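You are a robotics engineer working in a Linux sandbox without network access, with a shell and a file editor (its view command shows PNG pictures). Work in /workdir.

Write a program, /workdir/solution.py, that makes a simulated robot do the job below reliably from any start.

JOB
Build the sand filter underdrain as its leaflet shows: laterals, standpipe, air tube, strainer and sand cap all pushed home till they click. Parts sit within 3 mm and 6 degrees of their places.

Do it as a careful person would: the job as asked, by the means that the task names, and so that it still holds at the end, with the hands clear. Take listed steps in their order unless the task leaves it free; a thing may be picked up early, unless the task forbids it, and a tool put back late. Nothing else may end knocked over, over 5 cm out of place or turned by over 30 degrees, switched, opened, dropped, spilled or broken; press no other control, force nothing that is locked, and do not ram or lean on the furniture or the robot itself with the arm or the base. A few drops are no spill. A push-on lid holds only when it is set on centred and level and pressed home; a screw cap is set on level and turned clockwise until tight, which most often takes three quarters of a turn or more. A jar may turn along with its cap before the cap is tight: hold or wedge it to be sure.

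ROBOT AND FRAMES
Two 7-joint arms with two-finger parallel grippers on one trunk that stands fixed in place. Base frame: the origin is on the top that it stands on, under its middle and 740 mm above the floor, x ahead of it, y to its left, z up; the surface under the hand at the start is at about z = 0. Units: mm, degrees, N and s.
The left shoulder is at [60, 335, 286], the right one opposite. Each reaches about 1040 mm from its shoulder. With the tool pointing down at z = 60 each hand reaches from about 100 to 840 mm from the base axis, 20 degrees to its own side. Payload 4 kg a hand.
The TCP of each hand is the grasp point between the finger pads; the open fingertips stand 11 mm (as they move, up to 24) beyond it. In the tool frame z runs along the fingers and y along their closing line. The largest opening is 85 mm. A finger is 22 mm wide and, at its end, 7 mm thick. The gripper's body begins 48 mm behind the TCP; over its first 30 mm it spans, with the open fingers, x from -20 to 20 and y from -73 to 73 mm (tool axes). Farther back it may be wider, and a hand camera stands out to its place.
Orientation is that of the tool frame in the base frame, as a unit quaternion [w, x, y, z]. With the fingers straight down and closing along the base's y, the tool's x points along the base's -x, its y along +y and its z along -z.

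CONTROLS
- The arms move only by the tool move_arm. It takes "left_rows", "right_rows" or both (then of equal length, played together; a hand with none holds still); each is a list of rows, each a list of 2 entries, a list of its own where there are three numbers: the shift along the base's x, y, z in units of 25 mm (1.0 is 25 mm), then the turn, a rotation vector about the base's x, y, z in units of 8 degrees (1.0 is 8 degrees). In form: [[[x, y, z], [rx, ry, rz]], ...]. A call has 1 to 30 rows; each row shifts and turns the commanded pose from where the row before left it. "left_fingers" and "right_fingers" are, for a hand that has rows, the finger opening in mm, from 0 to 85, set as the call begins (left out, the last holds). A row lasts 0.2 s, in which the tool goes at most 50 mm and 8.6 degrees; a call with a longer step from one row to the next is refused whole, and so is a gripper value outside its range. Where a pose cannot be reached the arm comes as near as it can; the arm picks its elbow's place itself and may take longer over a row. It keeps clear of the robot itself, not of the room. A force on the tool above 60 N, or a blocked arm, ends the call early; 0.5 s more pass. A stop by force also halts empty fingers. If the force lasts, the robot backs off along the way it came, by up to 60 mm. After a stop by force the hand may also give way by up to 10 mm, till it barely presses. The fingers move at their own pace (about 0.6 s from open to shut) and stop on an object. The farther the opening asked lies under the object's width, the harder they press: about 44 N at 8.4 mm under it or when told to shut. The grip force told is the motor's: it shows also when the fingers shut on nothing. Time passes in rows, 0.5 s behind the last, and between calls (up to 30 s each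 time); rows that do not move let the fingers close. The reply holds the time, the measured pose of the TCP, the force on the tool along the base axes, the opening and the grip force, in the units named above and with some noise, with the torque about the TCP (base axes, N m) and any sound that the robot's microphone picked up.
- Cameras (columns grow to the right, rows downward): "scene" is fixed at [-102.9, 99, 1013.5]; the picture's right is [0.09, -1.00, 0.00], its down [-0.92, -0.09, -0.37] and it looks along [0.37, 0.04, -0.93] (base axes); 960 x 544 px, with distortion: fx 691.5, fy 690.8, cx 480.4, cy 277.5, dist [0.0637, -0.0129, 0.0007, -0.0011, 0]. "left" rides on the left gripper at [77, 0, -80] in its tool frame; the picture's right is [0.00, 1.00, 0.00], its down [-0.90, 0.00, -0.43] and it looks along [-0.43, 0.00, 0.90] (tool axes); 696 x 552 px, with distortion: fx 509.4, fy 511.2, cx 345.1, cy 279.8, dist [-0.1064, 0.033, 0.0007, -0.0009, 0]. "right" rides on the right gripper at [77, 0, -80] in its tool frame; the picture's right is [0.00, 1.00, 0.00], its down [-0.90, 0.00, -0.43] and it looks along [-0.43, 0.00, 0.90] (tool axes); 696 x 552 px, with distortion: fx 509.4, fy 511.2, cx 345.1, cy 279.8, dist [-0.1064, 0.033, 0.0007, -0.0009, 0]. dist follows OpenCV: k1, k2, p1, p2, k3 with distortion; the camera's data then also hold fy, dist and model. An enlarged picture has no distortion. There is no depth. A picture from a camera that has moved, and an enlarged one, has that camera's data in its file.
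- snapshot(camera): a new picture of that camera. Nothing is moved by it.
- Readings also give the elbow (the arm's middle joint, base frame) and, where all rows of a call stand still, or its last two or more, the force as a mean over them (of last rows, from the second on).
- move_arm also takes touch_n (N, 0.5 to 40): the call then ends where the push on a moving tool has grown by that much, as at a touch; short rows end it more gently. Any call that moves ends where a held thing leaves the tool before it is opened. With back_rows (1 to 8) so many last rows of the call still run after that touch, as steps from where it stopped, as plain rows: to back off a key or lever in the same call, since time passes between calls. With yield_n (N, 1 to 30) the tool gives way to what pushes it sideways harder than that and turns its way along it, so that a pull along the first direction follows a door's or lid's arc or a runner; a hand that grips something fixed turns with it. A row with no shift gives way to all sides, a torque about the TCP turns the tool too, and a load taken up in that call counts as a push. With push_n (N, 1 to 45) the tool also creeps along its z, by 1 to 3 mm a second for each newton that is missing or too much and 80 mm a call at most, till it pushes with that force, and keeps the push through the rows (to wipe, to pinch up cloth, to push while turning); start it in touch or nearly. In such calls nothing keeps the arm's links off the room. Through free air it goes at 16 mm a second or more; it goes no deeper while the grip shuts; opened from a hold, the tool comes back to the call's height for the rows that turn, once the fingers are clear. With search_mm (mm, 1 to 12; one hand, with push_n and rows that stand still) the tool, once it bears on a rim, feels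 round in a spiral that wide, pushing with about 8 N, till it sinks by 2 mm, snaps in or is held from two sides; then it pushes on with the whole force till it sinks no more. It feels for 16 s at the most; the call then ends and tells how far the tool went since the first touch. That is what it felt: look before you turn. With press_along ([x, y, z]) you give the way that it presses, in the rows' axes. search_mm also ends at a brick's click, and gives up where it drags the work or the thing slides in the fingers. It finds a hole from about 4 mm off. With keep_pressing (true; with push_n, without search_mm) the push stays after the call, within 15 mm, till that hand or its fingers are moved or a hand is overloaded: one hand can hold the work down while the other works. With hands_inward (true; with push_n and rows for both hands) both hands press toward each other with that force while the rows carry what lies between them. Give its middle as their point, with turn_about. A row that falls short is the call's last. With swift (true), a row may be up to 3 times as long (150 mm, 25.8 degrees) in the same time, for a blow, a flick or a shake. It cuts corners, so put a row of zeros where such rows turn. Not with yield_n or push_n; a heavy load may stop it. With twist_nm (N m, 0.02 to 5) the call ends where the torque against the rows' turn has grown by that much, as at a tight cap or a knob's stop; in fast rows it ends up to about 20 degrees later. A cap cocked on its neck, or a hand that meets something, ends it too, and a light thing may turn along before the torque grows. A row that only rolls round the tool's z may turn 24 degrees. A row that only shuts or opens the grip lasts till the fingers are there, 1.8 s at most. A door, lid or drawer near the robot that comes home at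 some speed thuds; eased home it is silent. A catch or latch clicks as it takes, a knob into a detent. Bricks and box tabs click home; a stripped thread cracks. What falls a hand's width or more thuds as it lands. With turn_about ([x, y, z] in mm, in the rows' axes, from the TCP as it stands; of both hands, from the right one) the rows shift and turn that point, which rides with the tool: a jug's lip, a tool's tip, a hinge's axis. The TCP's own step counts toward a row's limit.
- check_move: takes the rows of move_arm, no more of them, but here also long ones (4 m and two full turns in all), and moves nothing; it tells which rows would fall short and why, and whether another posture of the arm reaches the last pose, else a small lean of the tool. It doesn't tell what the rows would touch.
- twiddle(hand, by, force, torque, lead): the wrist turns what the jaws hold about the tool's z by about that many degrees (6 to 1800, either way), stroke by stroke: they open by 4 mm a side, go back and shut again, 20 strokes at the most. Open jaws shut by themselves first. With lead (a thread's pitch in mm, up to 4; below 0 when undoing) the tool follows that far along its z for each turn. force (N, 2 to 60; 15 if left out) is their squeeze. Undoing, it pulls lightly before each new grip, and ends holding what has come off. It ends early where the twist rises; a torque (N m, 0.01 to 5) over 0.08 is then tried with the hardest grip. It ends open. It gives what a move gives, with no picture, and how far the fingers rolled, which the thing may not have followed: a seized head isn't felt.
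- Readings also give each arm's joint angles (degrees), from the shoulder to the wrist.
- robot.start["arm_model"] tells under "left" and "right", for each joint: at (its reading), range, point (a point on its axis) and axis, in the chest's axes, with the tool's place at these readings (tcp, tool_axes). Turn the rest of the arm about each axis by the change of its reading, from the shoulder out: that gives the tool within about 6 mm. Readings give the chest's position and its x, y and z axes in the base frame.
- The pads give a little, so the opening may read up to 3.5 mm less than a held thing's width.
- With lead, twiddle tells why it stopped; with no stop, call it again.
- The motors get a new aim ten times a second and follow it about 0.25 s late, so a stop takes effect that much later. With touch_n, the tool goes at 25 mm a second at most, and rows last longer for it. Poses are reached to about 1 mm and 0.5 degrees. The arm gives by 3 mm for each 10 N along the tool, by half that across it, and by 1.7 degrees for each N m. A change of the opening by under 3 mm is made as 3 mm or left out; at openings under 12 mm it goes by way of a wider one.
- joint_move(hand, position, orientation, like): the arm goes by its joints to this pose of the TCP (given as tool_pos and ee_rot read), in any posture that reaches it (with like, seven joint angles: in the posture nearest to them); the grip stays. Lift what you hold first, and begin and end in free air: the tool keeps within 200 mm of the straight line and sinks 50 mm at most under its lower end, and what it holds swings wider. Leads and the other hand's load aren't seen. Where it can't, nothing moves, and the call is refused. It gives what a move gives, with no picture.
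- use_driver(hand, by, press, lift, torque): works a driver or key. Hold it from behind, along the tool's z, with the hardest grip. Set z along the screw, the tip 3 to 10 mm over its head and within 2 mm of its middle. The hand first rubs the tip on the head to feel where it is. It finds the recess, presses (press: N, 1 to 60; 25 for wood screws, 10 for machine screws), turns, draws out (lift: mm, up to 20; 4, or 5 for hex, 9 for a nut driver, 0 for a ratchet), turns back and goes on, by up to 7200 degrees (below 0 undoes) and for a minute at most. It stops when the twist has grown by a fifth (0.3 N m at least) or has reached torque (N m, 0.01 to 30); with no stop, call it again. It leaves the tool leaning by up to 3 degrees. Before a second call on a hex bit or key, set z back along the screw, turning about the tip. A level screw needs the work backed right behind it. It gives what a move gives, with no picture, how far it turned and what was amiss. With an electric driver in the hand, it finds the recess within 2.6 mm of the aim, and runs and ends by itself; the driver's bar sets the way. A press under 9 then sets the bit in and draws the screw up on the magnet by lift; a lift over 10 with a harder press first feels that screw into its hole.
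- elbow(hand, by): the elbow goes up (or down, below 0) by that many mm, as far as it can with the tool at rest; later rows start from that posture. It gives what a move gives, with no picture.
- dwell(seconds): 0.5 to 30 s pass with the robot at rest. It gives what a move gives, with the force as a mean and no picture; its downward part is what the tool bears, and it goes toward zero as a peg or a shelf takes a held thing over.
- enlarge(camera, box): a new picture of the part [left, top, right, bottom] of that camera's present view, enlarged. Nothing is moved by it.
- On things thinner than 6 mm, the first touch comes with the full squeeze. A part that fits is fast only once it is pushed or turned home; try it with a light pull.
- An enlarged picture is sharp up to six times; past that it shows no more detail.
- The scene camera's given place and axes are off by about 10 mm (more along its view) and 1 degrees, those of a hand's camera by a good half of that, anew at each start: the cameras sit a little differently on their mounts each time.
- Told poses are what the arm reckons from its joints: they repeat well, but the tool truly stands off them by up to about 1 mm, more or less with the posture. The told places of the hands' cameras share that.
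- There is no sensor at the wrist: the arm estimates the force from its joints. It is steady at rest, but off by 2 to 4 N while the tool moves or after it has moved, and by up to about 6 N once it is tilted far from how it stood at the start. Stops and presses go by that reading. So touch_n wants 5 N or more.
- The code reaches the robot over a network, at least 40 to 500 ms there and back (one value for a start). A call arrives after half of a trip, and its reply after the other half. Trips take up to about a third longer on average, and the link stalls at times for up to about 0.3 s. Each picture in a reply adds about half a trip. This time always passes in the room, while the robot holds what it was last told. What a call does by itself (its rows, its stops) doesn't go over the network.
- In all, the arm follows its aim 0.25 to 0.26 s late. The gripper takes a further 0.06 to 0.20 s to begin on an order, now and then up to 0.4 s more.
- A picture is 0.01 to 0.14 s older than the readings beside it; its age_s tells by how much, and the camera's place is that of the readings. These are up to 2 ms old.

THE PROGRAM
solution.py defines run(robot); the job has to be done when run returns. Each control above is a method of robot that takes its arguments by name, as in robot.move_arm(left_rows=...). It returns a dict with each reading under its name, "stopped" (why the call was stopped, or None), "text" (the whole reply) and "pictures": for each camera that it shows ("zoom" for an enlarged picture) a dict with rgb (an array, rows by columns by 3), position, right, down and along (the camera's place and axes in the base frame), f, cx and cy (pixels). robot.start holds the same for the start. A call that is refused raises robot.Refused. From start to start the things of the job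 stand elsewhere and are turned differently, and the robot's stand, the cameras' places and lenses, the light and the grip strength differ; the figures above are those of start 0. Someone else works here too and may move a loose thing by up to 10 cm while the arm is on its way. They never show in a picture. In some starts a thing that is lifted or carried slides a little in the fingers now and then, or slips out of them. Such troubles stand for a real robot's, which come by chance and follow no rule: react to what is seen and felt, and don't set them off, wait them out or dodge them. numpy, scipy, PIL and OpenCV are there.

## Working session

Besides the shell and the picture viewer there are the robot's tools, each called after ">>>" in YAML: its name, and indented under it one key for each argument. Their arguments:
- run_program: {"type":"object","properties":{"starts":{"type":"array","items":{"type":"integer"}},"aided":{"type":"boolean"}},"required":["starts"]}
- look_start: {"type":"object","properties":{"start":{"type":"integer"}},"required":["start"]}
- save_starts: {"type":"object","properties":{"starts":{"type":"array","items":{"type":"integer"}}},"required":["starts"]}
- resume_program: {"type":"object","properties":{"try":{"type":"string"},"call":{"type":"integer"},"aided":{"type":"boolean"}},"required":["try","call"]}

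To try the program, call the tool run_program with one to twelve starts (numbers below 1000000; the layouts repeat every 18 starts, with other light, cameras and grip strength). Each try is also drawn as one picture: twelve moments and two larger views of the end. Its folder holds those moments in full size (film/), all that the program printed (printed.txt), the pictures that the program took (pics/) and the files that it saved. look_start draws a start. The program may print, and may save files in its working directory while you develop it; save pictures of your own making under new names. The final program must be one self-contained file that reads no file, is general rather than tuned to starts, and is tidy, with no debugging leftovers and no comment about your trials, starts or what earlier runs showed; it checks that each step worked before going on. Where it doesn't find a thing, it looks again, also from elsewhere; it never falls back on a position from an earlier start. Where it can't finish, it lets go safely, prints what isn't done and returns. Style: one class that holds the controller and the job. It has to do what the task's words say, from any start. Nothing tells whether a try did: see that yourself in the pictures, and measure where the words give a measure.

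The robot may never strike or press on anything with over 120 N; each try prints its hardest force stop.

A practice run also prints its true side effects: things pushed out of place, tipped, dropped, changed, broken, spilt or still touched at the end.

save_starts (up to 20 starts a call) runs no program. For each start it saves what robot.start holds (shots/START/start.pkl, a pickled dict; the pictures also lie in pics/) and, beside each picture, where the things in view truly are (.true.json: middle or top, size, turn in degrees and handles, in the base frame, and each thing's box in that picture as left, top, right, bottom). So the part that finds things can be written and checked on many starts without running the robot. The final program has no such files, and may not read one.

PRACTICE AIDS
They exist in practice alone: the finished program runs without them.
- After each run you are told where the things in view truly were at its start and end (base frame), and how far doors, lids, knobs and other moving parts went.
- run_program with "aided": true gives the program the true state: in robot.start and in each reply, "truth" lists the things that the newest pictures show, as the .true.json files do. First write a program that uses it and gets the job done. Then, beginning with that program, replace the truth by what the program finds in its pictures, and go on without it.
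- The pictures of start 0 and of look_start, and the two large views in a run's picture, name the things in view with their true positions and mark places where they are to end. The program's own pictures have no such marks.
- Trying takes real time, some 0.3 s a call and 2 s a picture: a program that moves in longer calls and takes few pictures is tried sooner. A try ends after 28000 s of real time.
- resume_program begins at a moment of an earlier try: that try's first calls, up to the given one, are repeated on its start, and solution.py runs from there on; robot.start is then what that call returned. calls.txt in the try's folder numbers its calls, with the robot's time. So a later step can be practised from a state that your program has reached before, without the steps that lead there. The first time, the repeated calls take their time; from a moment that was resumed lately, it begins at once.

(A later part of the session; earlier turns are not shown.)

```bash
cd /workdir; cat src/40_sight.py src/45_find.py
```

```text
    # ------------------------------------------------------------------ pictures

    @staticmethod
    def camera_pose(picture):
        axes = np.array([picture["right"], picture["down"], picture["along"]]).T
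        return frame(picture["position"], Rotation.from_matrix(axes).as_matrix())

    def view_of(self, hand, picture):
        """A picture with its lens, and the balls of the robot that may hide things in it."""
        fingers = hand_balls(self.now[hand + "_width"])
        fingers = fingers[fingers[:, 2] > -65]
        centres, radii = self.arm_balls(OTHER[hand], self.joints(OTHER[hand])[None],
                                        self.carried_balls(OTHER[hand]))
        screens = np.r_[np.c_[moved(self.tool(hand), fingers[:, :3]), fingers[:, 3] + 2],
                        np.c_[centres[0], radii]]
        return Record(hand=hand, rgb=np.asarray(picture["rgb"], np.float32), screens=screens,
                      told=self.camera_pose(picture), centre=(picture["cx"], picture["cy"]),
                      focal=(picture["f"], picture.get("fy", picture["f"])),
                      lens=picture.get("dist", np.zeros(5)))

    def snapshot(self, hand):
        self.command("dwell", seconds=0.5)
        return self.view_of(hand, self.robot.snapshot(camera=hand)["pictures"][hand])

    def enlarged(self, view, points):
        """A sharper picture of these points, while the camera stands as it did for the view."""
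        size = np.array(view.rgb.shape[1::-1])
        pixels = self.project(view, points).clip(0, size)
        half = size / 2 * np.clip((np.ptp(pixels, axis=0) / size).max(), 0.2, 0.95)
        middle = ((pixels.min(0) + pixels.max(0)) / 2).clip(half, size - half)
        box = np.r_[middle - half, middle + half].astype(int).tolist()
        return self.view_of(view.hand, self.robot.enlarge(camera=view.hand, box=box)["pictures"]["zoom"])

    def eye(self, view):
        return view.told @ self.arms[view.hand].correction

    def project(self, view, points):
        seen = moved(inv(self.eye(view)), points)
        x, y = np.moveaxis(seen[..., :2] / seen[..., 2:].clip(1), -1, 0).clip(-1.5, 1.5)
        k1, k2, p1, p2, k3 = view.lens
        r2 = x * x + y * y
        gain = 1 + r2 * (k1 + r2 * (k2 + r2 * k3))
        return np.stack([x * gain + 2 * p1 * x * y + p2 * (r2 + 2 * x * x),
                         y * gain + 2 * p2 * x * y + p1 * (r2 + 2 * y * y)], -1) * view.focal + view.centre

    def in_sight(self, view, points, solids=()):
        """Which points lie in the picture, hidden neither by the robot nor by the solids."""
        eye, pixels = self.eye(view)[:3, 3], self.project(view, points)
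        seen = ((pixels > 4) & (pixels < np.array(view.rgb.shape[1::-1]) - 5)).all(1)
        rays, depth = unit(points - eye), norm(points - eye, axis=1)[:, None]
        offsets = view.screens[:, :3] - eye
        along = (rays @ offsets.T).clip(0, depth)
        miss = (offsets ** 2).sum(1) - along * (2 * rays @ offsets.T - along)
        seen &= (miss > view.screens[:, 3] ** 2).all(1)
        if len(solids) and seen.any():
            back = np.geomspace(2, min(depth.min() * 0.7, 330), 44)[:, None]
            samples = points[seen, None] - back * rays[seen, None]
            seen[seen] = distance(solids, samples, 0).min(1) > -0.6
        return seen

    # ------------------------------------------------------------------ fitting outlines

    @staticmethod
    def outline(shape, eye, spacing, fine):
        """Points along the edges that show from the eye, and the edges' directions.

        Creases count only between faces that look wider than fine.
        """
        points, ways, lines = [], [], list(shape.lines)
        for offset, section in shape.turned:
            section, centre = np.array(section, float), offset * X
            faces = (np.roll(section, -1, axis=0) - section)[:, ::-1] * (1, -1)
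            away, bearing = np.hypot(*(eye - centre)[:2]), np.arctan2(*(eye - centre)[1::-1])
            for k, (radius, height) in enumerate(section):
                if radius == 0:
                    continue
                angles = np.linspace(0, 2 * np.pi, int(6.3 * radius / spacing) + 8, endpoint=False)
                toward = unit(np.c_[away * np.cos(angles - bearing) - radius,
                                    np.full(len(angles), eye[2] - height)])
                before, after = toward @ faces[k - 1], toward @ faces[k]
                sharp = unit(faces[k - 1]) @ unit(faces[k]) < 0.78
                angles = angles[(before * after < 0) | sharp & (np.minimum(before, after) > fine)]
                outward = np.c_[np.cos(angles), np.sin(angles), 0 * angles]
                points.append(centre + radius * outward + height * Z)
                ways.append(np.cross(Z, outward))
                if faces[k, 0] > 2:
                    grazing = radius - faces[k, 1] / faces[k, 0] * (eye[2] - height)
                    for side in (-1, 1) if abs(grazing) < away else ():
                        outward = turn(Z, np.degrees(bearing + side * np.arccos(grazing / away))) @ X
                        lines.append([centre + r * outward + z * Z
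                                      for r, z in (section[k], section[(k + 1) % len(section)])])
        for radius, height in shape.stripes if fine < 0.8 else ():
            outward = turn(Z, np.arange(0, 360, 115 * spacing / radius)) @ X
            outward = outward[outward @ unit(eye - height * Z) > 0.4]
            points.append(radius * outward + height * Z)
            ways.append(np.cross(Z, outward))
        for a, b in np.array(lines, float):
            count = int(norm(b - a) / spacing + 0.7)
            points.append(a + np.outer((np.arange(count) + 0.5) / max(count, 1), b - a))
            ways.append(np.tile(unit(b - a), (count, 1)))
        points, ways = np.concatenate(points), np.concatenate(ways)
        rays = points[:, None] + np.arange(1.5, 70, 1.3)[:, None] * unit(eye - points)[:, None]
        shows = distance(shape.solids, rays, 0).min(1) > -0.6
        return points[shows], ways[shows]

    @staticmethod
    def contrast(image, pixels, normals, step, count):
        """The strength of edges along each normal, count steps to either side of its pixel."""
        image = cv2.GaussianBlur(image, None, 0.4 * step) if step > 1.5 else image
        across = np.arange(-count, count + 1)[:, None] * step * normals[:, None]
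        along = (normals[:, None, ::-1] * (1, -1)) * max(step, 1.2)
        profile = sum(cv2.remap(image, (pixels[:, None] + across + k * along).astype(np.float32),
                                None, cv2.INTER_LINEAR, borderMode=cv2.BORDER_REPLICATE)
                      for k in (-1, 0, 1)) / 3
        slope = gaussian_filter1d(profile, 1.1, axis=1, order=1, mode="nearest")
        grey = slope.mean(2, keepdims=True)
        strength = np.sqrt(grey[..., 0] ** 2 + 2 * ((slope - grey) ** 2).sum(2))
        return strength / (profile.mean((1, 2))[:, None] + 30) / FAINT_EDGE

    def fit(self, view, shape, pose, spread, pivot=None, solids=(), focus=None):
        """The pose near a guess that lays a shape's outline on the picture's edges.

        spread: how far the guess may be off, along and about the pivot's axes. focus: the span
        of the part's length that counts. The result tells what share of the outline is in
        sight and what share of that lies on edges, or is None if too little shows.
        """
        low, high = focus or (0, shape.length)
        middle = moved(pose, Z[None] * (low + high) / 2)[0]
        pivot = frame(middle) if pivot is None else pivot
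        scale = view.focal[0] / norm(self.eye(view)[:3, 3] - middle)
        grain = max(1, 0.13 * scale)
        spacing = max(3 * grain / scale, shape.radius / 30, (high - low) / 100)
        state, spread, image = np.zeros(6), np.array(spread, float), view.rgb
        if shape.grooves:
            size = 2 * int(0.7 * shape.grooves * scale + 1.5) + 1
            image = cv2.morphologyEx(image, cv2.MORPH_CLOSE, np.ones((size, size)))

        def posed(state):
            return pivot @ screw(state * spread) @ inv(pivot) @ pose

        for stage, width in enumerate((1, 0.3, 0, 0, 0, 0)):
            if stage < 3:
                edges = []
                for member, place in shape.members or [(shape, np.eye(4))]:
                    eye = (inv(posed(state) @ place) @ self.eye(view))[:3, 3]
                    points, ways = self.outline(member, eye, spacing, 2.5 * grain / scale)
                    edges.append((moved(place, points), ways @ place[:3, :3].T))
                points, ways = map(np.concatenate, zip(*edges))
                seen = (points[:, 2] >= low - 0.1) & (points[:, 2] <= high + 0.1)
                whole = seen.sum()
                seen &= self.in_sight(view, moved(posed(state), points), solids)
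                if seen.sum() < 15:
                    return None
                points, ways = points[seen], ways[seen]
            pixels = self.project(view, moved(posed(state), points))
            normals = unit(self.project(view, moved(posed(state), points + 0.1 * ways)) - pixels)
            normals = normals[:, ::-1] * (1, -1)
            nudged = self.project(view, moved(posed(state + 0.01 * np.eye(6)), points))
            rates = ((nudged - pixels) * normals).sum(2).T / 0.01
            if width:
                reach = 2.5 * width * np.percentile(norm(rates, axis=1), 80) + 4 * grain
                step = max(grain, reach / 36)
                table = self.contrast(image, pixels, normals, step, int(reach / step))
                state = self.best_overlay(table, rates / step, state, width)
                continue
            table = self.contrast(image, pixels, normals, 0.7 * grain, 8)
            left, middle, right = table[:, :-2], table[:, 1:-1], table[:, 2:]
            offsets = np.arange(-7, 8) + (right - left) / (4 * middle - 2 * left - 2 * right).clip(1e-6)
            merit = middle ** 2 / (1 + middle ** 2) * ((middle > left) & (middle >= right))
            pick = np.arange(len(table)), np.argmax(merit * np.exp(-(offsets / 4) ** 2), axis=1)
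            offsets, merit = 0.7 * grain * offsets[pick].clip(-8, 8), merit[pick]
            weights = merit / (1 + (offsets / (grain * (1.2 if stage < 4 else 0.7))) ** 2)
            weights *= 80 / max(len(weights), 40) / grain ** 2
            normal = (rates.T * weights) @ rates + np.eye(6)
            state = state + np.linalg.solve(normal, rates.T @ (weights * offsets) - state)
        hits = merit * np.exp(-(offsets / (1.5 * grain)) ** 2)
        return Record(pose=posed(state), share=hits.mean(), shown=len(hits) / whole,
                      evidence=(hits - 0.45).sum() * spacing, view=view, points=points,
                      normals=normals, marks=(pixels * normals).sum(1) + offsets, weights=weights)

    def best_overlay(self, table, rates, state, width):
        """A random search, narrowing as it goes, for the state that meets the most edges."""
        table = table ** 2 / (2 + table ** 2)
        rows, middle = np.arange(len(table)), table.shape[1] // 2
        mean, scatter = np.zeros(6), np.eye(6) * width ** 2
        for _ in range(7):
            draws = self.random.multivariate_normal(mean, scatter, 700, method="cholesky")
            blur = 0.2 * np.sqrt(((rates @ scatter) * rates).sum(1).mean()) + 0.3
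            index = np.rint(draws @ rates.T + middle).astype(int).clip(0, 2 * middle)
            merit = gaussian_filter1d(table, blur, axis=1)[rows, index].mean(1)
            best = np.argsort(0.004 * ((state + draws) ** 2).sum(1) - merit)[:35]
            mean = draws[best].mean(0)
            scatter = 0.85 * np.cov(draws[best].T) + 0.1 * scatter
        return state + mean

    def calibrate(self, hand, fits):
        """Finds how the camera truly sits on the hand, from fits of the hub; gives the hub's pose."""
        arm, guess = self.arms[hand], upright(fits[0].pose)
        spread = np.r_[6, 6, 6, 1, 1, 1, 20, 20, 0.4, 0.2, 0.2, 5, [0.35] * 3 * len(fits)]

        def misfit(state):
            steps = state * spread
            arm.correction, errors = screw(steps[:6]), [state]
            for fit, stray in zip(fits, steps[12:].reshape(-1, 3)):
                pixels = self.project(fit.view, moved(guess @ screw(steps[6:12]), fit.points) + stray)
                errors.append(((pixels * fit.normals).sum(1) - fit.marks) * np.sqrt(fit.weights))
            return np.concatenate(errors)

        steps = least_squares(misfit, np.zeros(len(spread))).x * spread
        arm.correction = screw(steps[:6])
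        return guess @ screw(steps[6:12])

    # ------------------------------------------------------------------ finding things

    def chart(self, view):
        """The table from above as colours against the board's wood, and where it can be seen."""
        points = CHART.reshape(-1, 3)
        room = STAND if self.board.pose is None else self.room
        clear = self.in_sight(view, points) & (distance(room, points, 5) > 3)
        pixels = self.project(view, CHART).astype(np.float32)
        colours = np.log(8 + cv2.remap(cv2.GaussianBlur(view.rgb, None, 0.8), pixels, None,
                                       cv2.INTER_LINEAR))
        clear = clear.reshape(CHART.shape[:2])
        board = self.board.pose if self.board.pose is not None else frame(MIDDLE)
        wood = clear & (np.abs(moved(inv(board), CHART)[..., :2]) < (130, 220)).all(2)
        if wood.sum() > 3000 or self.arms[view.hand].wood is None:
            self.arms[view.hand].wood = np.median(colours[wood if wood.any() else clear], axis=0)
        red, green, blue = np.moveaxis(colours - self.arms[view.hand].wood, -1, 0)
        return Record(view=view, clear=clear, tints=np.dstack([red - green, blue - green, green]))

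    def floor(self, point):
        """The height of the board or the table at a point."""
        if self.board.pose is None:
            return 0
        return BOARD_TOP * (np.abs(moved(inv(self.board.pose), point[None])[0, :2]) < BOARD_HALF).all()

    @staticmethod
    def resting(kind, tilt):
        """The pose of a part that stands (0), lies (90) or is upside down (180) at the origin."""
        shape = KINDS[kind]
        height = shape.radius if tilt == 90 else shape.length / 2
        return frame(height * Z, turn(Y, tilt)) @ frame(-shape.length / 2 * Z)

    def patches(self, chart, kind):
        """Where a kind's colour shows in its shape, best first, each with the poses to try."""
        shape, eye = KINDS[kind], self.eye(chart.view)[:3, 3]
        low, high = np.array(shape.colour).T
        tinted = ((chart.tints > low) & (chart.tints < high)).all(2).astype(np.float32)
        for thing in self.things:
            if thing.pose is not None and thing.kind != "board" and kind != "board":
                for pose, size in self.solids_of(thing.kind, thing.pose):
                    corners = moved(pose, CORNERS * np.add(size[:3], 1.5)) - eye
                    shadow = eye + corners * (CHART[0, 0, 2] - eye[2]) / corners[:, 2:].clip(None, -1)
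                    cells = ((shadow - CHART[0, 0])[:, 1::-1] / CELL).round().astype(np.int32)
                    cv2.fillConvexPoly(tinted, cv2.convexHull(cells), 0)
        tinted[~chart.clear] = 0.25
        half = int(max(np.hypot(shape.length / 2, shape.radius), 45) / CELL) + 8
        cells = np.moveaxis(np.mgrid[-half:half + 1, -half:half + 1, :1], 0, -1)[:, :, 0] * CELL
        maps = []
        for tilt in shape.rests:
            rest = self.resting(kind, tilt)
            height = self.middle(kind, rest)[2]
            shrink = (eye[2] - BOARD_TOP - height) / (eye[2] - CHART[0, 0, 2])
            away = distance(self.solids_of(kind, rest), cells * shrink + (height - 0.5) * Z, 20)
            solid = distance([(p, (*s[:4], 0)) for p, s in self.solids_of(kind, rest)],
                             cells * shrink + (height - 0.5) * Z, 20)
            inside = (solid if tilt == 90 or kind == "cap" else away) <= 0
            around = (solid > 5) & (solid < 13)
            stencil = (inside / inside.sum() - 0.7 * around / around.sum()).astype(np.float32)
            yaws = {"board": range(-30, 31, 3), "hub": range(-30, 30, 6), "brace": range(0, 360, 10)}.get(
                kind, np.arange(0, 180, min(15, 550 / max(shape.length, 1))) if tilt == 90 else [0])
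            scores = np.array([cv2.filter2D(tinted, -1, cv2.warpAffine(
                stencil, cv2.getRotationMatrix2D((half, half), float(yaw), 1), stencil.shape),
                borderType=cv2.BORDER_CONSTANT) for yaw in yaws])
            maps.append((rest, height, scores.max(0), np.take(yaws, scores.argmax(0))))
        best = np.max([scores for _, _, scores, _ in maps], axis=0)
        rows, columns = np.indices(best.shape)
        while best.max() > 0.35:
            peak = np.unravel_index(best.argmax(), best.shape)
            near = np.hypot(rows - peak[0], columns - peak[1]) * CELL < max(25, shape.radius * 1.5)
            poses = []
            for rest, height, scores, yaws in maps:
                cell = np.unravel_index(np.argmax(scores * near), best.shape)
                height += self.floor(CHART[cell]) + shape.raised
                place = eye + (CHART[cell] - eye) * (eye[2] - height) / (eye[2] - CHART[cell][2])
                place[2] = self.floor(place) + shape.raised
                if shape.raised and shape.width:
                    axis = self.part_balls(kind, frame(place, turn(Z, yaws[cell])) @ rest)[:, :3] - 3 * Z
                    cradled = distance(self.solids_of("board", self.board.pose)[2:], axis, 9).min() < 5
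                    place[2] -= 0 if cradled else shape.raised
                twins = shape.twins if rest[2, 2] ** 2 < 0.5 or kind == "hub" else [0]
                poses += [frame(place, turn(Z, yaws[cell] + twin)) @ rest for twin in twins]
            best[near] = 0
            yield poses

    def settle(self, view, thing, poses, slack=1.0):
        """The best fit of a thing near any of the poses, as they are or propped up on something."""
        shape, solids = KINDS[thing.kind], self.neighbours(thing)
        yaw = np.clip(300 / max(shape.length, 2 * shape.radius), 1, 10)
        spread = np.array([4 * slack, 4 * slack, 0.5, 0.5, 0.5, yaw * slack])
        best = self.surest(self.fit(view, shape, pose, spread, solids=solids) for pose in poses)
        for good_enough, guesses in ((0.8, self.tipped), (0.6, self.propped)) if shape.width else ():
            if best and best.share > good_enough:
                break
            for guess in (guess for pose in poses for guess in guesses(view, thing, pose)):
                fit = self.fit(view, shape, guess, spread + (0, 0, 4, 5, 5, 0), solids=solids)
                if fit:
                    fit.evidence -= 0.15 * abs(fit.evidence) + 3
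                    fit.pose = self.grounded(view, thing, fit.pose, 8)
                    best = self.surest([best, fit])
        return best

    @staticmethod
    def surest(fits):
        return max(filter(None, fits), key=lambda fit: fit.evidence, default=None)

    def tipped(self, _, thing, pose):
        """A pose as it is and, for a small part near the board's edge, tipped over that."""
        middle = frame(self.middle(thing.kind, pose))
        local = (inv(self.board.pose) @ middle)[:2, 3]
        side = np.argmax(np.abs(local) - BOARD_HALF)
        outward = self.board.pose[:3, side] * np.sign(local[side])
        at_edge = abs(abs(local[side]) - BOARD_HALF[side]) < 45 and KINDS[thing.kind].length <= 50
        return middle @ spin(np.cross(Z, outward), [0, 10, 25] if at_edge else [0]) @ inv(middle) @ pose

    def propped(self, view, thing, pose):
        """Poses that look like this one: lying on other things, or hanging in a side socket."""
        middle = frame(self.middle(thing.kind, pose))
        lying = abs(pose[2, 2]) < 0.7
        for axis in [unit(np.cross(Z, pose[:3, 2]))] if lying else (X, Y):
            for tilted in middle @ spin(axis, [0, -12, 12, -25, 25]) @ inv(middle) @ pose:
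                yield self.grounded(view, thing, tilted, 70)
        for seat in self.free_seats(thing.kind) if thing.kind == "lateral" else ():
            hanging = self.hub.last @ seat @ frame(5 * Z, turn(Y, 6))
            if norm((hanging - pose)[:3, 3]) < 40:
                yield hanging

    @staticmethod
    def middle(kind, pose):
        return moved(pose, KINDS[kind].length / 2 * Z[None])[0]

    def grounded(self, view, thing, pose, reach):
        """A pose shifted along the line of sight, which a picture tells least of, till it has support."""
        circle = turn(Z, np.arange(0, 360, 15)) @ X
        skin = np.concatenate([offset * X + r * circle + z * Z for offset, section in KINDS[thing.kind].turned
                               for a, b in loop(section) for r, z in np.linspace(a, b, 12)])
        sight = unit(self.middle(thing.kind, pose) - self.eye(view)[:3, 3])
        shifts = np.outer(np.linspace(-reach, reach, 41), sight)
        sunk = distance(self.solids(thing), moved(pose, skin) + shifts[:, None], 1).min(1) < -0.2
        return frame(shifts[sunk.argmax()]) @ pose if sunk.any() and not sunk[0] else pose

    def close_up(self, view, kind, pose, margin):
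        shape = KINDS[kind]
        size = np.array([shape.radius, shape.radius, shape.length / 2]) + margin
        return self.enlarged(view, moved(pose, CORNERS * size + shape.length / 2 * Z))

    def search(self, chart, thing):
        """Looks for a lost thing all over a chart."""
        shape = KINDS[thing.kind]
        for _, poses in zip(range(4), self.patches(chart, thing.kind)):
            view = self.close_up(chart.view, thing.kind, poses[0], 22) if shape.width else chart.view
            fit = self.settle(view, thing, poses, 1 if shape.width else 2)
            if fit and fit.share > 0.55 and fit.shown > 0.5:
                return self.put(thing, self.right_way_round(thing, fit.pose))

    def right_way_round(self, thing, pose):
        """The air tube's ends look alike. In its rack the lower one points inward; then it is followed."""
        if thing.kind != "air tube":
            return pose
        foot = (self.board.pose if thing.last is None else thing.last)[:2, 3]
        return min(pose, pose @ frame(KINDS[thing.kind].length * Z, turn(X, 180)),
                   key=lambda end: norm(end[:2, 3] - foot))

    def search_seats(self, hand, thing):
        """Looks whether a part that is nowhere on the table has slipped into its seat."""
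        shape = KINDS[thing.kind]
        for seat in self.free_seats(thing.kind):
            pose = self.hub.pose @ seat
            if self.aim_camera(hand, self.middle(thing.kind, pose), 280, range(0, 360, 30), SLANTS + (0, -35)):
                view = self.close_up(self.snapshot(hand), thing.kind, pose, 15)
                fit = self.fit(view, shape, pose, (2, 2, 2, 1.5, 1.5, 1.5), solids=self.neighbours(thing))
                if fit and fit.share > 0.6 and fit.shown > 0.3:
                    thing.seat, thing.pose, thing.home = seat, pose, not shape.clicks
                    return
        raise Trouble(f"the {thing.kind} is not to be seen")

    def put(self, thing, pose):
        """Notes a thing's pose, and that of all that goes with it."""
        thing.pose = thing.last = pose
        if thing is self.board and len(self.fitted()) == 1:
            self.room = STAND + [(pose @ local, size) for local, size in SURROUNDINGS]
        for fitted in self.fitted() if thing is self.hub else ():
            fitted.pose = pose @ fitted.seat

    def fitted(self, kinds=KINDS):
        return [thing for thing in self.things if thing.seat is not None and thing.kind in kinds]

    def assembly(self, kinds=KINDS):
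        """The hub with what has been fitted to it, as one shape."""
        members = [(KINDS[thing.kind], thing.seat) for thing in self.fitted(kinds)]
        return Record(members=members, length=70, radius=51,
                      grooves=max(member.grooves for member, _ in members))

    def track(self, view):
        """Follows the known things in a picture, and forgets those that are no longer there."""
        for thing in self.things:
            if thing.pose is None or thing.seat is not None and thing is not self.hub:
                continue
            shape = self.assembly() if thing is self.hub else KINDS[thing.kind]
            solids = self.neighbours(thing)
            fit = self.fit(view, shape, thing.pose, (3, 3, 0.3, 0.2, 0.2, 1.5), solids=solids)
            if fit and fit.shown > 0.3 and fit.share < 0.6:
                if KINDS[thing.kind].width:
                    fit = self.settle(self.close_up(view, thing.kind, thing.pose, 15), thing, [thing.pose])
                else:
                    fit = self.surest(self.fit(view, shape, thing.pose @ spin(Z, yaw), (size, size, 0.3, 0.2, 0.2, 3),
                                               solids=solids) for yaw in (0, -7, 7) for size in (3, 12))
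            if fit and fit.shown > 0.3:
                if fit.share < 0.45:
                    thing.pose = thing.pose if thing is self.board else None
                elif not KINDS[thing.kind].width:
                    self.put(thing, upright(fit.pose))
                elif norm((fit.pose - thing.pose)[:3, 3]) > 2.5:
                    self.put(thing, fit.pose)

    def overviews(self, hand):
        """Pictures of the table from one viewpoint after another."""
        self.rest(OTHER[hand])
        for target, slant, reach in VIEWPOINTS:
            if self.aim_camera(hand, np.array(target), reach, (0, 20, -20), SLANTS + slant):
                yield self.snapshot(hand)

    def look_over(self, hand):
        """Brings the places of all things up to date, looking on while one is missing."""
        hub_seen = False
        for view in self.overviews(hand):
            self.track(view)
            chart = self.chart(view)
            for thing in self.things:
                if thing.pose is None:
                    self.search(chart, thing)
            hub_seen |= self.hub.pose is not None
            self.put(self.hub, self.hub.last)
            if hub_seen and all(thing.pose is not None for thing in self.things):
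                break
        if not hub_seen:
            raise Trouble("the hub is not to be seen")

    def get_bearings(self, hand):
        """Finds the board and the hub, and calibrates a hand's camera by them."""
        for view in self.overviews(hand):
            for thing in (self.board, self.hub):
                chart = self.chart(view)
                if thing.pose is None:
                    self.search(chart, thing)
            if self.board.pose is not None and self.hub.pose is not None:
                break
        else:
            raise Trouble("the board with the hub is not to be seen")
        views, top = [view], self.hub.pose[:3, 3] + 45 * Z
        for heading, slant, offset in HUB_VIEWS:
            if self.aim_camera(hand, top + offset, 200, heading + np.array([0, 15, -15]), SLANTS + slant):
                views.append(self.snapshot(hand))
        for spread in ((7, 7, 10, 1, 1, 2), (1.5, 1.5, 1.5, 0.5, 0.5, 0.5)):
            fits = [self.fit(view, KINDS["hub"], self.hub.pose, spread) for view in views]
            fits = [fit for fit in fits if fit and fit.share > 0.45]
            if len(fits) < 2:
                raise Trouble(f"the {hand} camera cannot be calibrated")
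            self.put(self.hub, self.calibrate(hand, fits))
```

```bash
cd /workdir; cat src/50_plan.py
```

```text
    # ------------------------------------------------------------------ choosing grips

    @staticmethod
    def same_poses(kind, pose):
        """The poses of a part that cannot be told from this one."""
        if kind == "brace":
            return pose[None]
        return pose @ spin(Z, np.degrees(np.arctan2(-pose[2, 1], -pose[2, 0])) + np.arange(0, 360, 15))

    @staticmethod
    def tool_poses(grips, width):
        """The penalties of these grips, and the tool's poses in the part's frame."""
        penalties, tips = map(np.array, zip(*grips))
        return penalties, tips @ frame(-finger_reach(width) * Z)

    def reaches(self, hand, thing, poses, grips, path, balls=None):
        """All ways to have a hand at one of the poses with one of the grips, with their costs.

        path gives, for the tool's poses there and the part's, the poses to be passed.
        """
        pose, grip = (v.ravel() for v in np.indices((len(poses), len(grips))))
        tools = poses[pose] @ grips[grip]
        keep = (np.abs(tools[:, 2, 1]) < 0.75) & (tools[:, 2, 2] < 0.1)
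        pose, grip, tools = pose[keep], grip[keep], tools[keep]
        balls = hand_balls(KINDS[thing.kind].width, self.play) if balls is None else balls
        paths, solids = np.stack(path(tools, poses[pose]), 1), self.solids(thing)
        other, found = self.rest_posture(OTHER[hand]), []
        for first in range(0, len(paths) + 1, BATCH):
            index, track, cost = self.stations(hand, paths[first:first + BATCH], balls, solids, other)
            found.append((first + index, track, cost))
        index, track, cost = map(np.concatenate, zip(*found))
        return Record(hand=hand, goal=pose[index], pose=poses[pose[index]], choice=grip[index],
                      grip=grips[grip[index]], track=track, cost=cost + 60 * np.abs(tools[index, 2, 1]))

    def takings(self, hand, thing, poses, grips):
        def path(tools, _):
            return [tools @ frame(-70 * Z), tools @ frame(-30 * Z), tools, frame(50 * Z) @ tools]

        return self.reaches(hand, thing, poses, grips, path)

    def givings(self, hand, thing, poses, grips, fitting):
        def path(tools, poses):
            way = (KINDS[thing.kind].depth + HOVER) * poses[:, :3, 2] if fitting else HOVER * Z
            return [frame(way + 40 * Z) @ tools, frame(way) @ tools, tools, tools @ frame(-40 * Z)]

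        ways = self.reaches(hand, thing, poses, grips, path)
        if fitting and KINDS[thing.kind].clicks:
            ways.cost += 4 * self.weakness(ways)
        return ways

    def pushings(self, hand, thing):
        """The ways to press the fingertips on the rear end of a part in its seat."""
        def path(tools, poses):
            behind_it = frame((CATCH_ZONE + HOVER) * poses[:, :3, 2]) @ tools
            return [frame(40 * Z) @ behind_it, behind_it, tools]

        shape = KINDS[thing.kind]
        penalties, grips = self.tool_poses(shape.pushes, shape.push_width)
        ways = self.reaches(hand, thing, self.same_poses(thing.kind, thing.pose), grips, path,
                            hand_balls(shape.push_width))
        ways.cost += penalties[ways.choice] + 20 * self.weakness(ways)
        return ways

    def weakness(self, ways):
        """By how much the wrist falls short of the hardest push in each of these ways."""
        if not len(ways.cost):
            return 0
        return (HARDEST_PUSH - self.strength(ways.hand, ways.track[:, 2], ways.pose[:, :3, 2])).clip(0)

    def carries(self, hand, thing, starts, goals, fitting, penalties=0):
        """The ways to pick a thing up at any of the starts, costed up to the best of the goals."""
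        shape = KINDS[thing.kind]
        grip_penalties, grips = self.tool_poses(
            [*shape.grips, *(() if fitting else shape.turning_grips)], shape.width)
        take = self.takings(hand, thing, starts, grips)
        take.cost += grip_penalties[take.choice]
        onward, tried = np.full(len(take.cost), np.inf), []
        for choice in dict.fromkeys(take.choice[np.argsort(take.cost)]):
            alike = not fitting and any(np.allclose(grips[choice, :3, :3], grips[k, :3, :3]) for k in tried)
            if alike or len(tried) == 20:
                continue
            tried.append(choice)
            give, ways = self.givings(hand, thing, goals, grips[choice][None], fitting), take.choice == choice
            give.cost += np.broadcast_to(penalties, len(goals))[give.goal]
            onward[ways] = (self.effort(take.track[ways, -1], give.track[:, 0]) + give.cost).min(1, initial=np.inf)
        take.cost += onward
        return take

    def choose(self, options, backed=False):
        """The cheapest of all these ways from where the arms are, or None.

        backed: the other hand is to hold the hub meanwhile, if it can.
        Ways like those that have gone wrong time after time are avoided.
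        """
        choices = []
        for ways in options:
            cost = ways.cost + 0.5 * self.effort(self.joints(ways.hand), ways.track[:, 0])[0]
            for hand, posture in self.shunned if self.setbacks > 1 else ():
                cost += 200 * (hand == ways.hand) * np.exp(-self.effort(posture, ways.track[:, 0])[0] / 20)
            for k in np.argsort(cost)[:8]:
                hold = self.holding(OTHER[ways.hand], ways.track[k, 2]) if backed else None
                choices.append(Record(
                    hand=ways.hand, pose=ways.pose[k], grip=ways.grip[k], posture=ways.track[k, 0],
                    hold=hold, cost=cost[k] + 200 * (backed and not hold)))
                if hold or not backed:
                    break
        best = min((c for c in choices if c.cost < np.inf), key=lambda c: c.cost, default=None)
        if best:
            self.chosen = best.hand, best.posture
        return best

    def holding(self, hand, other):
        """How a hand can press on the hub's ring, beside the other arm in that posture."""
        rotations = np.array([turn(Z, yaw) @ turn(Y, 180 + lean)
                              for yaw in range(0, 360, 20) for lean in (0, 15, -15, 28, -28)])
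        low_edge = np.outer(np.sign(rotations[:, 2, 0].round(3)), 10 * X)
        tools = (frame(self.hub.pose[:3, 3] + KINDS["hub"].length * Z, rotations)
                 @ frame(low_edge - finger_reach(RIM_WIDTH) * Z))
        paths = np.stack([frame(45 * Z) @ tools, frame(4 * Z) @ tools], 1)
        index, track, cost = self.stations(hand, paths, hand_balls(RIM_WIDTH), self.solids(), other)
        if not len(index):
            return None
        cost += self.effort(self.joints(hand), track[:, 0])[0] + 80 * np.abs(rotations[index, 2, 0])
        return Record(posture=track[np.argmin(cost), 0], tool=tools[index[np.argmin(cost)]])

    def clearance(self, kind, poses, solids, limit):
        """The free space round a part in each of the poses."""
        balls = self.part_balls(kind, np.eye(4))
        return (distance(solids, moved(poses, balls[:, :3]), balls[:, 3] + limit) - balls[:, 3]).min(1)

    def star(self):
        """The space that the laterals need."""
        return [block((0, 180), (-14, 14), (-60, 70), self.hub.pose @ spin(Z, a)) for a in BRANCHES]

    def free_seats(self, kind):
        taken = [thing.seat for thing in self.fitted([kind])]
        return [seat for seat in KINDS[kind].seats if not any(seat is other for other in taken)]

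    def loose(self, without):
        return [thing for thing in self.parts
                if thing is not without and thing.seat is None and thing.pose is not None]

    def fitting_poses(self, thing):
        """The poses of a part in all those of its seats that nothing loose is in the way of."""
        shape, poses = KINDS[thing.kind], [np.zeros((0, 4, 4))]
        loose = [solid for other in self.loose(thing) for solid in self.solids_of(other.kind, other.pose)]
        for seat in self.free_seats(thing.kind):
            way = self.hub.pose @ seat @ frame(np.outer([0, shape.depth + HOVER], Z))
            if self.clearance(thing.kind, way, loose, 5).min() > 1:
                poses.append(self.same_poses(thing.kind, way[0]))
        return np.concatenate(poses)

    def parking_poses(self, thing):
        """Free places on the board from which a part can be fitted later, with their costs."""
        shape = KINDS[thing.kind]
        spots = moved(self.board.pose, np.mgrid[-120:121:20, -270:271:20, :1].reshape(3, -1).T)
        obstacles = self.star() + self.neighbours(thing)[1:]
        poses, room = [], []
        for tilt in shape.rests[:2]:
            grid = (frame(spots[:, None], turn(Z, np.arange(0, 360, 30))) @ self.resting(thing.kind, tilt))
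            gaps = self.clearance(thing.kind, grid.reshape(-1, 4, 4), obstacles, 45).reshape(len(spots), -1)
            for _ in range(5):
                best = np.argmax(gaps.mean(1) + gaps.max(1) - 0.03 * norm(spots - MIDDLE, axis=1))
                poses += list(grid[best, gaps[best] > 10])
                room += list(gaps[best, gaps[best] > 10])
                gaps[norm(spots - spots[best], axis=1) < 70] = -100
        poses, cost = np.reshape(poses, (-1, 4, 4)), np.full(len(poses), 400.0)
        seats = np.concatenate([self.same_poses(thing.kind, self.hub.pose @ seat)
                                for seat in self.free_seats(thing.kind)])
        for hand in OTHER:
            ways = self.carries(hand, thing, poses, seats, True)
            np.minimum.at(cost, ways.goal, ways.cost)
        return poses, cost - 3 * np.array(room)
```

```bash
cd /workdir; cat src/60_job.py
```

```text
    # ------------------------------------------------------------------ handling parts

    def force(self, hand):
        return np.array(self.now[hand + "_force"], float)

    def check_load(self, hand):
        thing = self.arms[hand].load
        if self.now[hand + "_width"] < KINDS[thing.kind].width - 4.5:
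            self.set_fingers(hand, KINDS[thing.kind].width + self.play)
            self.arms[hand].load, thing.grip, thing.last = None, None, self.tool(hand) @ thing.grip
            raise Trouble(f"the {thing.kind} is not in the fingers")

    def ease_to(self, hand, goal):
        """Goes to a pose among the things, ready to stop at a touch, and settles on it."""
        stopped = self.slide(hand, goal, pace=5, touch_n=10)
        if stopped:
            raise Trouble(f"the {hand} hand was {stopped}")
        self.command("dwell", seconds=0.5)
        if norm(between(self.tool(hand), goal)) > 0.4:
            self.slide(hand, goal)

    def take_turn(self, way, width):
        """Clears the other arm away and brings a hand to where a way begins."""
        self.hand = way.hand
        self.rest(OTHER[way.hand])
        self.set_fingers(way.hand, width)
        self.travel(way.hand, way.posture)

    def grasp(self, thing, way):
        """Looks at a part from close by, grips it and lifts it."""
        hand, shape = way.hand, KINDS[thing.kind]
        self.take_turn(way, shape.width + self.play)
        view = self.close_up(self.snapshot(hand), thing.kind, thing.pose, 14)
        fit = self.settle(view, thing, [way.pose], 0.7)
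        if not fit or fit.share < 0.5:
            thing.pose = None
            raise Trouble(f"the {thing.kind} is not where it was")
        self.put(thing, fit.pose)
        self.slide(hand, fit.pose @ way.grip @ frame(-35 * Z))
        self.ease_to(hand, fit.pose @ way.grip)
        self.set_fingers(hand, shape.width - 10)
        self.arms[hand].load, thing.grip, thing.pose = thing, inv(self.tool(hand)) @ fit.pose, None
        self.check_load(hand)
        if self.now[hand + "_width"] > shape.width + 2:
            self.let_go(hand)
            raise Trouble(f"the {thing.kind} sits askew in the fingers")
        if self.in_socket(hand):
            self.ease_to(hand, frame(20 * fit.pose[:3, 2] * (1, 1, 0)) @ self.tool(hand))
        self.slide(hand, frame(50 * Z) @ self.tool(hand), pace=10)
        self.check_load(hand)

    def in_socket(self, hand):
        """Whether the tip of a lateral in the hand is inside the hub."""
        thing = self.arms[hand].load
        tip = (self.tool(hand) @ thing.grip)[None, :3, 3]
        return thing.kind == "lateral" and distance(self.solids_of("hub", self.hub.pose), tip, 5)[0] < 3

    def let_go(self, hand):
        """Opens the fingers and draws them back."""
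        thing = self.arms[hand].load
        self.set_fingers(hand, KINDS[thing.kind].width + self.play)
        self.put(thing, self.tool(hand) @ thing.grip)
        self.arms[hand].load = thing.grip = None
        self.slide(hand, self.tool(hand) @ frame(-40 * Z), pace=8)

    def measure_grip(self, hand, view):
        """Finds how the part sits in the fingers now: turned between the pads, or slid as well.

        A picture hardly tells how far off a thin part is, so that is taken to slide only endwise.
        """
        self.check_load(hand)
        thing, tool = self.arms[hand].load, self.tool(hand)
        shape, place = KINDS[thing.kind], inv(thing.grip)[2, 3]
        lean = np.degrees(np.arctan2(thing.grip[0, 2], thing.grip[2, 2]))
        pads = tool @ frame(moved(thing.grip, place * Z[None])[0], turn(Y, lean))
        focus = (0, place + 15) if shape.length > 60 else None
        guesses = [(0, (1.5, 0.7, 1.5, 0.5, 3, 0.5)), (0, (5, 1, 5, 1.5, 7, 1.5))]
        if shape.thin:
            focus, guesses = (0, 15), [(s, (0.1, 0.7, 2, 0.3, 0.1, 0.3)) for s in (0, -5, 5, -10)]
        fits = [self.fit(view, shape, tool @ thing.grip @ frame(slide * Z), spread, pads, focus=focus)
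                for slide, spread in guesses]
        shares = [fit.share - 0.05 * (k > 0) if fit else 0 for k, fit in enumerate(fits)]
        if max(shares) < 0.45:
            raise Trouble(f"the {thing.kind} is not to be made out in the fingers")
        thing.grip = inv(tool) @ fits[np.argmax(shares)].pose

    def measure_seat(self, kind, view):
        """Finds where the hub, or the top of the pipe and the tube, stand before this camera."""
        high = KINDS[kind].seats[0][2, 3] > 100
        shape = self.assembly(["standpipe", "air tube"] if high else ["hub"])
        solids, load = self.neighbours(self.board), self.arms[view.hand].load
        if load:
            solids += self.solids_of(kind, self.tool(view.hand) @ load.grip)
        for scale in (1, 3):
            fit = self.fit(view, shape, self.hub.pose, np.multiply((1.5, 1.5, 1, 0.2, 0.2, 1), scale),
                           solids=solids, focus=(220, 300) if high else None)
            if fit and fit.share > 0.5:
                return self.put(self.hub, fit.pose)

    def line_up(self, hand, seat, nudge=(0, 0)):
        """Brings the held part onto its seat's axis, just short of it; gives the tool's pose at home."""
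        thing, home = self.arms[hand].load, self.hub.pose @ seat
        if thing.kind != "brace":
            across = unit(np.cross((self.tool(hand) @ thing.grip)[:3, 1], home[:3, 2]))
            home[:3, :2] = np.c_[across, np.cross(home[:3, 2], across)]
        home = home @ frame((*nudge, 0))
        self.ease_to(hand, home @ frame((KINDS[thing.kind].depth + HOVER) * Z) @ inv(thing.grip))
        return home @ inv(thing.grip)

    def drive(self, hand, home, axis, depth, limit):
        """Goes along an axis to the tool's pose at home, in short steps, and pushes with up to limit.

        The held part's tip is kept on the axis till it is in its seat. The arm yields askew to
        a push, so each step then undoes that drift. A level push is firm only while the other
        hand holds the hub. Ends with the arm relaxed, and tells how far short of home it has
        stayed and how hard it has pushed.
        """
        start, unloaded, load = self.tool(hand), self.force(hand), self.arms[hand].load
        tip, catch = (load.grip[:, 3], KINDS[load.kind].catch) if load else ((0, 0, 0, 1), CATCH_ZONE)
        limit = min(limit, self.strength(hand, self.joints(hand)[None], axis[None])[0])
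        ordered, line, self.clicked = np.zeros(6), home, False
        for _ in range(40):
            pose, push = self.tool(hand), (self.force(hand) - unloaded) @ axis
            short = (pose - home)[:3, 3] @ axis
            backed = axis[2] > 0.5 or self.force(OTHER[hand])[2] > HOLDING_PUSH / 2
            if self.clicked or push > (limit if backed and short < catch else JAM) or short < -OVERRUN:
                break
            if push < 5 and short < depth - 2:
                line = pose
            step = between(pose, line) if push > 5 else np.r_[(line - pose)[:3] @ tip, 0, 0, 0]
            pace = 8 if 14 < short < depth - 16 else 1.5 if push > limit - 8 else 2.5
            step[:3] -= axis * (step[:3] @ axis + pace)
            ordered += step
            if self.rows(hand, [step / 2] * 2):
                return short, push
        self.rows(hand, [(between(start, self.tool(hand)) - ordered) / 4] * 4)
        return short, push

    def hold_hub(self, hand, hold):
        """Presses the hub down with the fingertips, and the board with it."""
        self.set_fingers(hand, RIM_WIDTH)
        self.travel(hand, hold.posture)
        self.ease_to(hand, frame(3 * Z) @ hold.tool)
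        self.rows(hand, np.zeros((6, 6)), push_n=HOLDING_PUSH, press_along=[0, 0, -1], keep_pressing=True)

    def withdraw(self, hand):
        """Lifts a hand off what it has pressed on; losing that touch may cut a move short."""
        above = frame(50 * Z) @ self.tool(hand)
        if self.slide(hand, above, pace=8):
            self.slide(hand, above, pace=8)

    def insert(self, hand, seat):
        """Slides the held part into its seat; after a miss it looks again and tries beside it."""
        thing = self.arms[hand].load
        shape = KINDS[thing.kind]
        for nudge in [None] + NUDGES:
            view = self.snapshot(hand)
            self.measure_grip(hand, view)
            self.measure_seat(thing.kind, view)
            home, axis = self.line_up(hand, seat, nudge or (0, 0)), (self.hub.pose @ seat)[:3, 2]
            if not nudge:
                continue
            short, _ = self.drive(hand, home, axis, shape.depth, HARDEST_PUSH if shape.clicks else JAM)
            if self.clicked:
                return
            self.check_load(hand)
            if short < shape.catch and not shape.thin:
                return
            self.slide(hand, frame((shape.depth + HOVER - short) * axis) @ self.tool(hand), pace=5)
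            late = shape.depth - 1.5 - short    # where it met the rim tells how far off the tip is
            if shape.thin and 2.5 < abs(late) < 8:
                ray = (thing.grip - self.arms[hand].mount)[:3, 3]
                thing.grip = frame(ray * late / (ray @ thing.grip[:3, 2])) @ thing.grip
        raise Trouble(f"the {thing.kind} does not go in")

    def fit_part(self, thing):
        """Takes a part to its seat and pushes it in as far as the grip allows."""
        shape, backed = KINDS[thing.kind], thing.kind == "lateral"
        starts, goals = self.same_poses(thing.kind, thing.pose), self.fitting_poses(thing)
        way = self.choose([self.carries(hand, thing, starts, goals, True) for hand in OTHER])
        if not way:
            return self.park(thing)
        hand = way.hand
        self.grasp(thing, way)
        way = self.choose([self.givings(hand, thing, goals, way.grip[None], True)], backed)
        if not way:
            raise Trouble(f"the {thing.kind} cannot be brought to its seat")
        self.travel(hand, way.posture)
        if way.hold:
            self.hold_hub(OTHER[hand], way.hold)
        seat = min(self.free_seats(thing.kind), key=lambda s: norm((self.hub.pose @ s - way.pose)[:3, 3]))
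        self.insert(hand, seat)
        self.let_go(hand)
        thing.seat, thing.pose, thing.home = seat, self.hub.pose @ seat, self.clicked or not shape.clicks
        if way.hold:
            self.withdraw(OTHER[hand])

    def press(self, thing):
        """Pushes a part that is in its seat with the fingertips till it clicks."""
        backed = thing.kind == "lateral"
        way = self.choose([self.pushings(hand, thing) for hand in OTHER], backed)
        if not way or backed and not way.hold:
            raise Trouble(f"the {thing.kind} cannot be reached to press it home")
        hand, contact = way.hand, inv(self.hub.pose) @ way.pose @ way.grip
        self.take_turn(way, KINDS[thing.kind].push_width)
        if way.hold:
            self.hold_hub(OTHER[hand], way.hold)
        self.measure_seat(thing.kind, self.snapshot(hand))
        home, axis = self.hub.pose @ contact, thing.pose[:3, 2]
        behind_it = frame((CATCH_ZONE + HOVER) * axis) @ home
        self.ease_to(hand, behind_it)
        short, push = self.drive(hand, home, axis, 0, HARDEST_PUSH)
        self.slide(hand, behind_it, pace=5)
        thing.home, thing.presses = self.clicked, thing.presses + 1
        self.withdraw(hand)
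        if way.hold:
            self.withdraw(OTHER[hand])
        if not thing.home and (push < JAM or short > CATCH_ZONE):
            thing.seat, thing.pose, thing.presses = None, None, 0
            raise Trouble(f"the {thing.kind} is not in its seat")

    def park(self, thing):
        """Moves a part to a better place on the board, or else a neighbour that is in its way."""
        def away(other):
            return self.clearance(other.kind, other.pose[None], self.solids_of(thing.kind, thing.pose), 99)[0]

        near = [other for other in sorted(self.loose(thing), key=away) if away(other) < 70]
        for part, self.play in product([thing] + near[:2], FINGER_PLAY):
            goals, penalties = self.parking_poses(part)
            starts = self.same_poses(part.kind, part.pose)
            way = self.choose([self.carries(hand, part, starts, goals, False, penalties) for hand in OTHER])
            if way:
                self.grasp(part, way)
                return self.put_down(way.hand, goals, penalties)
        raise Trouble(f"the {thing.kind} cannot be reached")

    def put_down(self, hand, goals, penalties):
        thing = self.arms[hand].load
        ways = self.givings(hand, thing, goals, inv(thing.grip)[None], False)
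        ways.cost += penalties[ways.goal]
        way = self.choose([ways])
        if not way:
            raise Trouble(f"there is no place to put the {thing.kind} down")
        self.travel(hand, way.posture)
        with suppress(Trouble):
            self.measure_grip(hand, self.snapshot(hand))
        if not self.arms[hand].load:
            return
        goal = way.pose @ inv(thing.grip)
        if not self.slide(hand, frame(6 * Z) @ goal, pace=5, touch_n=8):
            self.slide(hand, frame(0.5 * Z) @ goal, pace=2, touch_n=6)
        self.check_load(hand)
        self.let_go(hand)

    # ------------------------------------------------------------------ the job

    def pending(self):
        """The parts that are not home, but for those that no pressing has made click."""
        return [thing for thing in self.parts if not thing.home and thing.presses < 3]

    def next_move(self):
        """Does the next thing that the leaflet asks for, or that has to come before it."""
        self.look_over(self.hand)
        self.play = FINGER_PLAY[0]
        kind = self.pending()[0].kind
        due = [thing for thing in self.pending() if thing.kind == kind]
        for thing in due:
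            if thing.seat is not None:
                return self.press(thing)
        for thing in self.pending() if kind == "lateral" else ():
            if (thing.pose is not None and KINDS[thing.kind].length <= 50
                    and self.clearance(thing.kind, thing.pose[None], self.star(), 30)[0] < 18):
                return self.park(thing)
        found = [thing for thing in due if thing.pose is not None]
        if not found:
            return self.search_seats(self.hand, due[0])
        self.fit_part(min(found, key=lambda thing: (
            self.clearance(kind, thing.pose[None], self.star(), 10)[0] > 5, thing.pose[0, 3])))

    def recover(self):
        """Draws the hands back from the things, and lays down what they still hold."""
        for hand, arm in self.arms.items():
            self.command("dwell", seconds=0.5)
            if arm.load:
                with suppress(Trouble):
                    self.check_load(hand)
            if arm.load and self.in_socket(hand):
                self.let_go(hand)
            if self.gaps(hand, self.joints(hand)[None], self.carried_balls(hand), self.solids()).min() < 20:
                back = Z if arm.load else unit(0.3 * Z - self.tool(hand)[:3, 2])
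                self.slide(hand, frame(40 * back) @ self.tool(hand), pace=8)
        for hand, arm in self.arms.items():
            if arm.load:
                goals, penalties = self.parking_poses(arm.load)
                former = self.same_poses(arm.load.kind, arm.load.last)
                former = former[self.clearance(arm.load.kind, former, self.star(), 5) > 0]
                self.rest(OTHER[hand])
                self.put_down(hand, np.r_[goals, former], np.r_[penalties, np.zeros(len(former))])

    def unload(self):
        """The last resort: lowers what a hand holds till it touches something, and lets go."""
        for hand, arm in self.arms.items():
            if arm.load:
                tool = self.tool(hand)
                self.slide(hand, frame(-tool[2, 3] * Z) @ tool, pace=5, touch_n=6)
                self.let_go(hand)

    def attempt(self, step, *arguments):
        """Does a step, and after a setback gets ready for another; tells whether it went through."""
        actions = [lambda: step(*arguments), self.recover, self.recover, self.recover, self.unload]
        for action in actions:
            self.chosen = None
            try:
                action()
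                return action is actions[0]
            except (Trouble, ValueError, self.robot.Refused) as trouble:
                print("Setback:", trouble)
                self.shunned += filter(None, [self.chosen])
        return False

    def build(self):
        if all(any(self.attempt(self.get_bearings, hand) for _ in range(3)) for hand in OTHER):
            for _ in range(60):
                if not self.pending() or self.setbacks == 6:
                    break
                if self.attempt(self.next_move):
                    self.setbacks, self.shunned = 0, []
                else:
                    self.setbacks += 1
        for hand in OTHER:
            self.attempt(self.rest, hand)
        undone = [thing.kind for thing in self.parts if not thing.home]
        print("Not home: " + ", ".join(undone) if undone else "The underdrain is built.")


def run(robot):
    Builder(robot).build()
```

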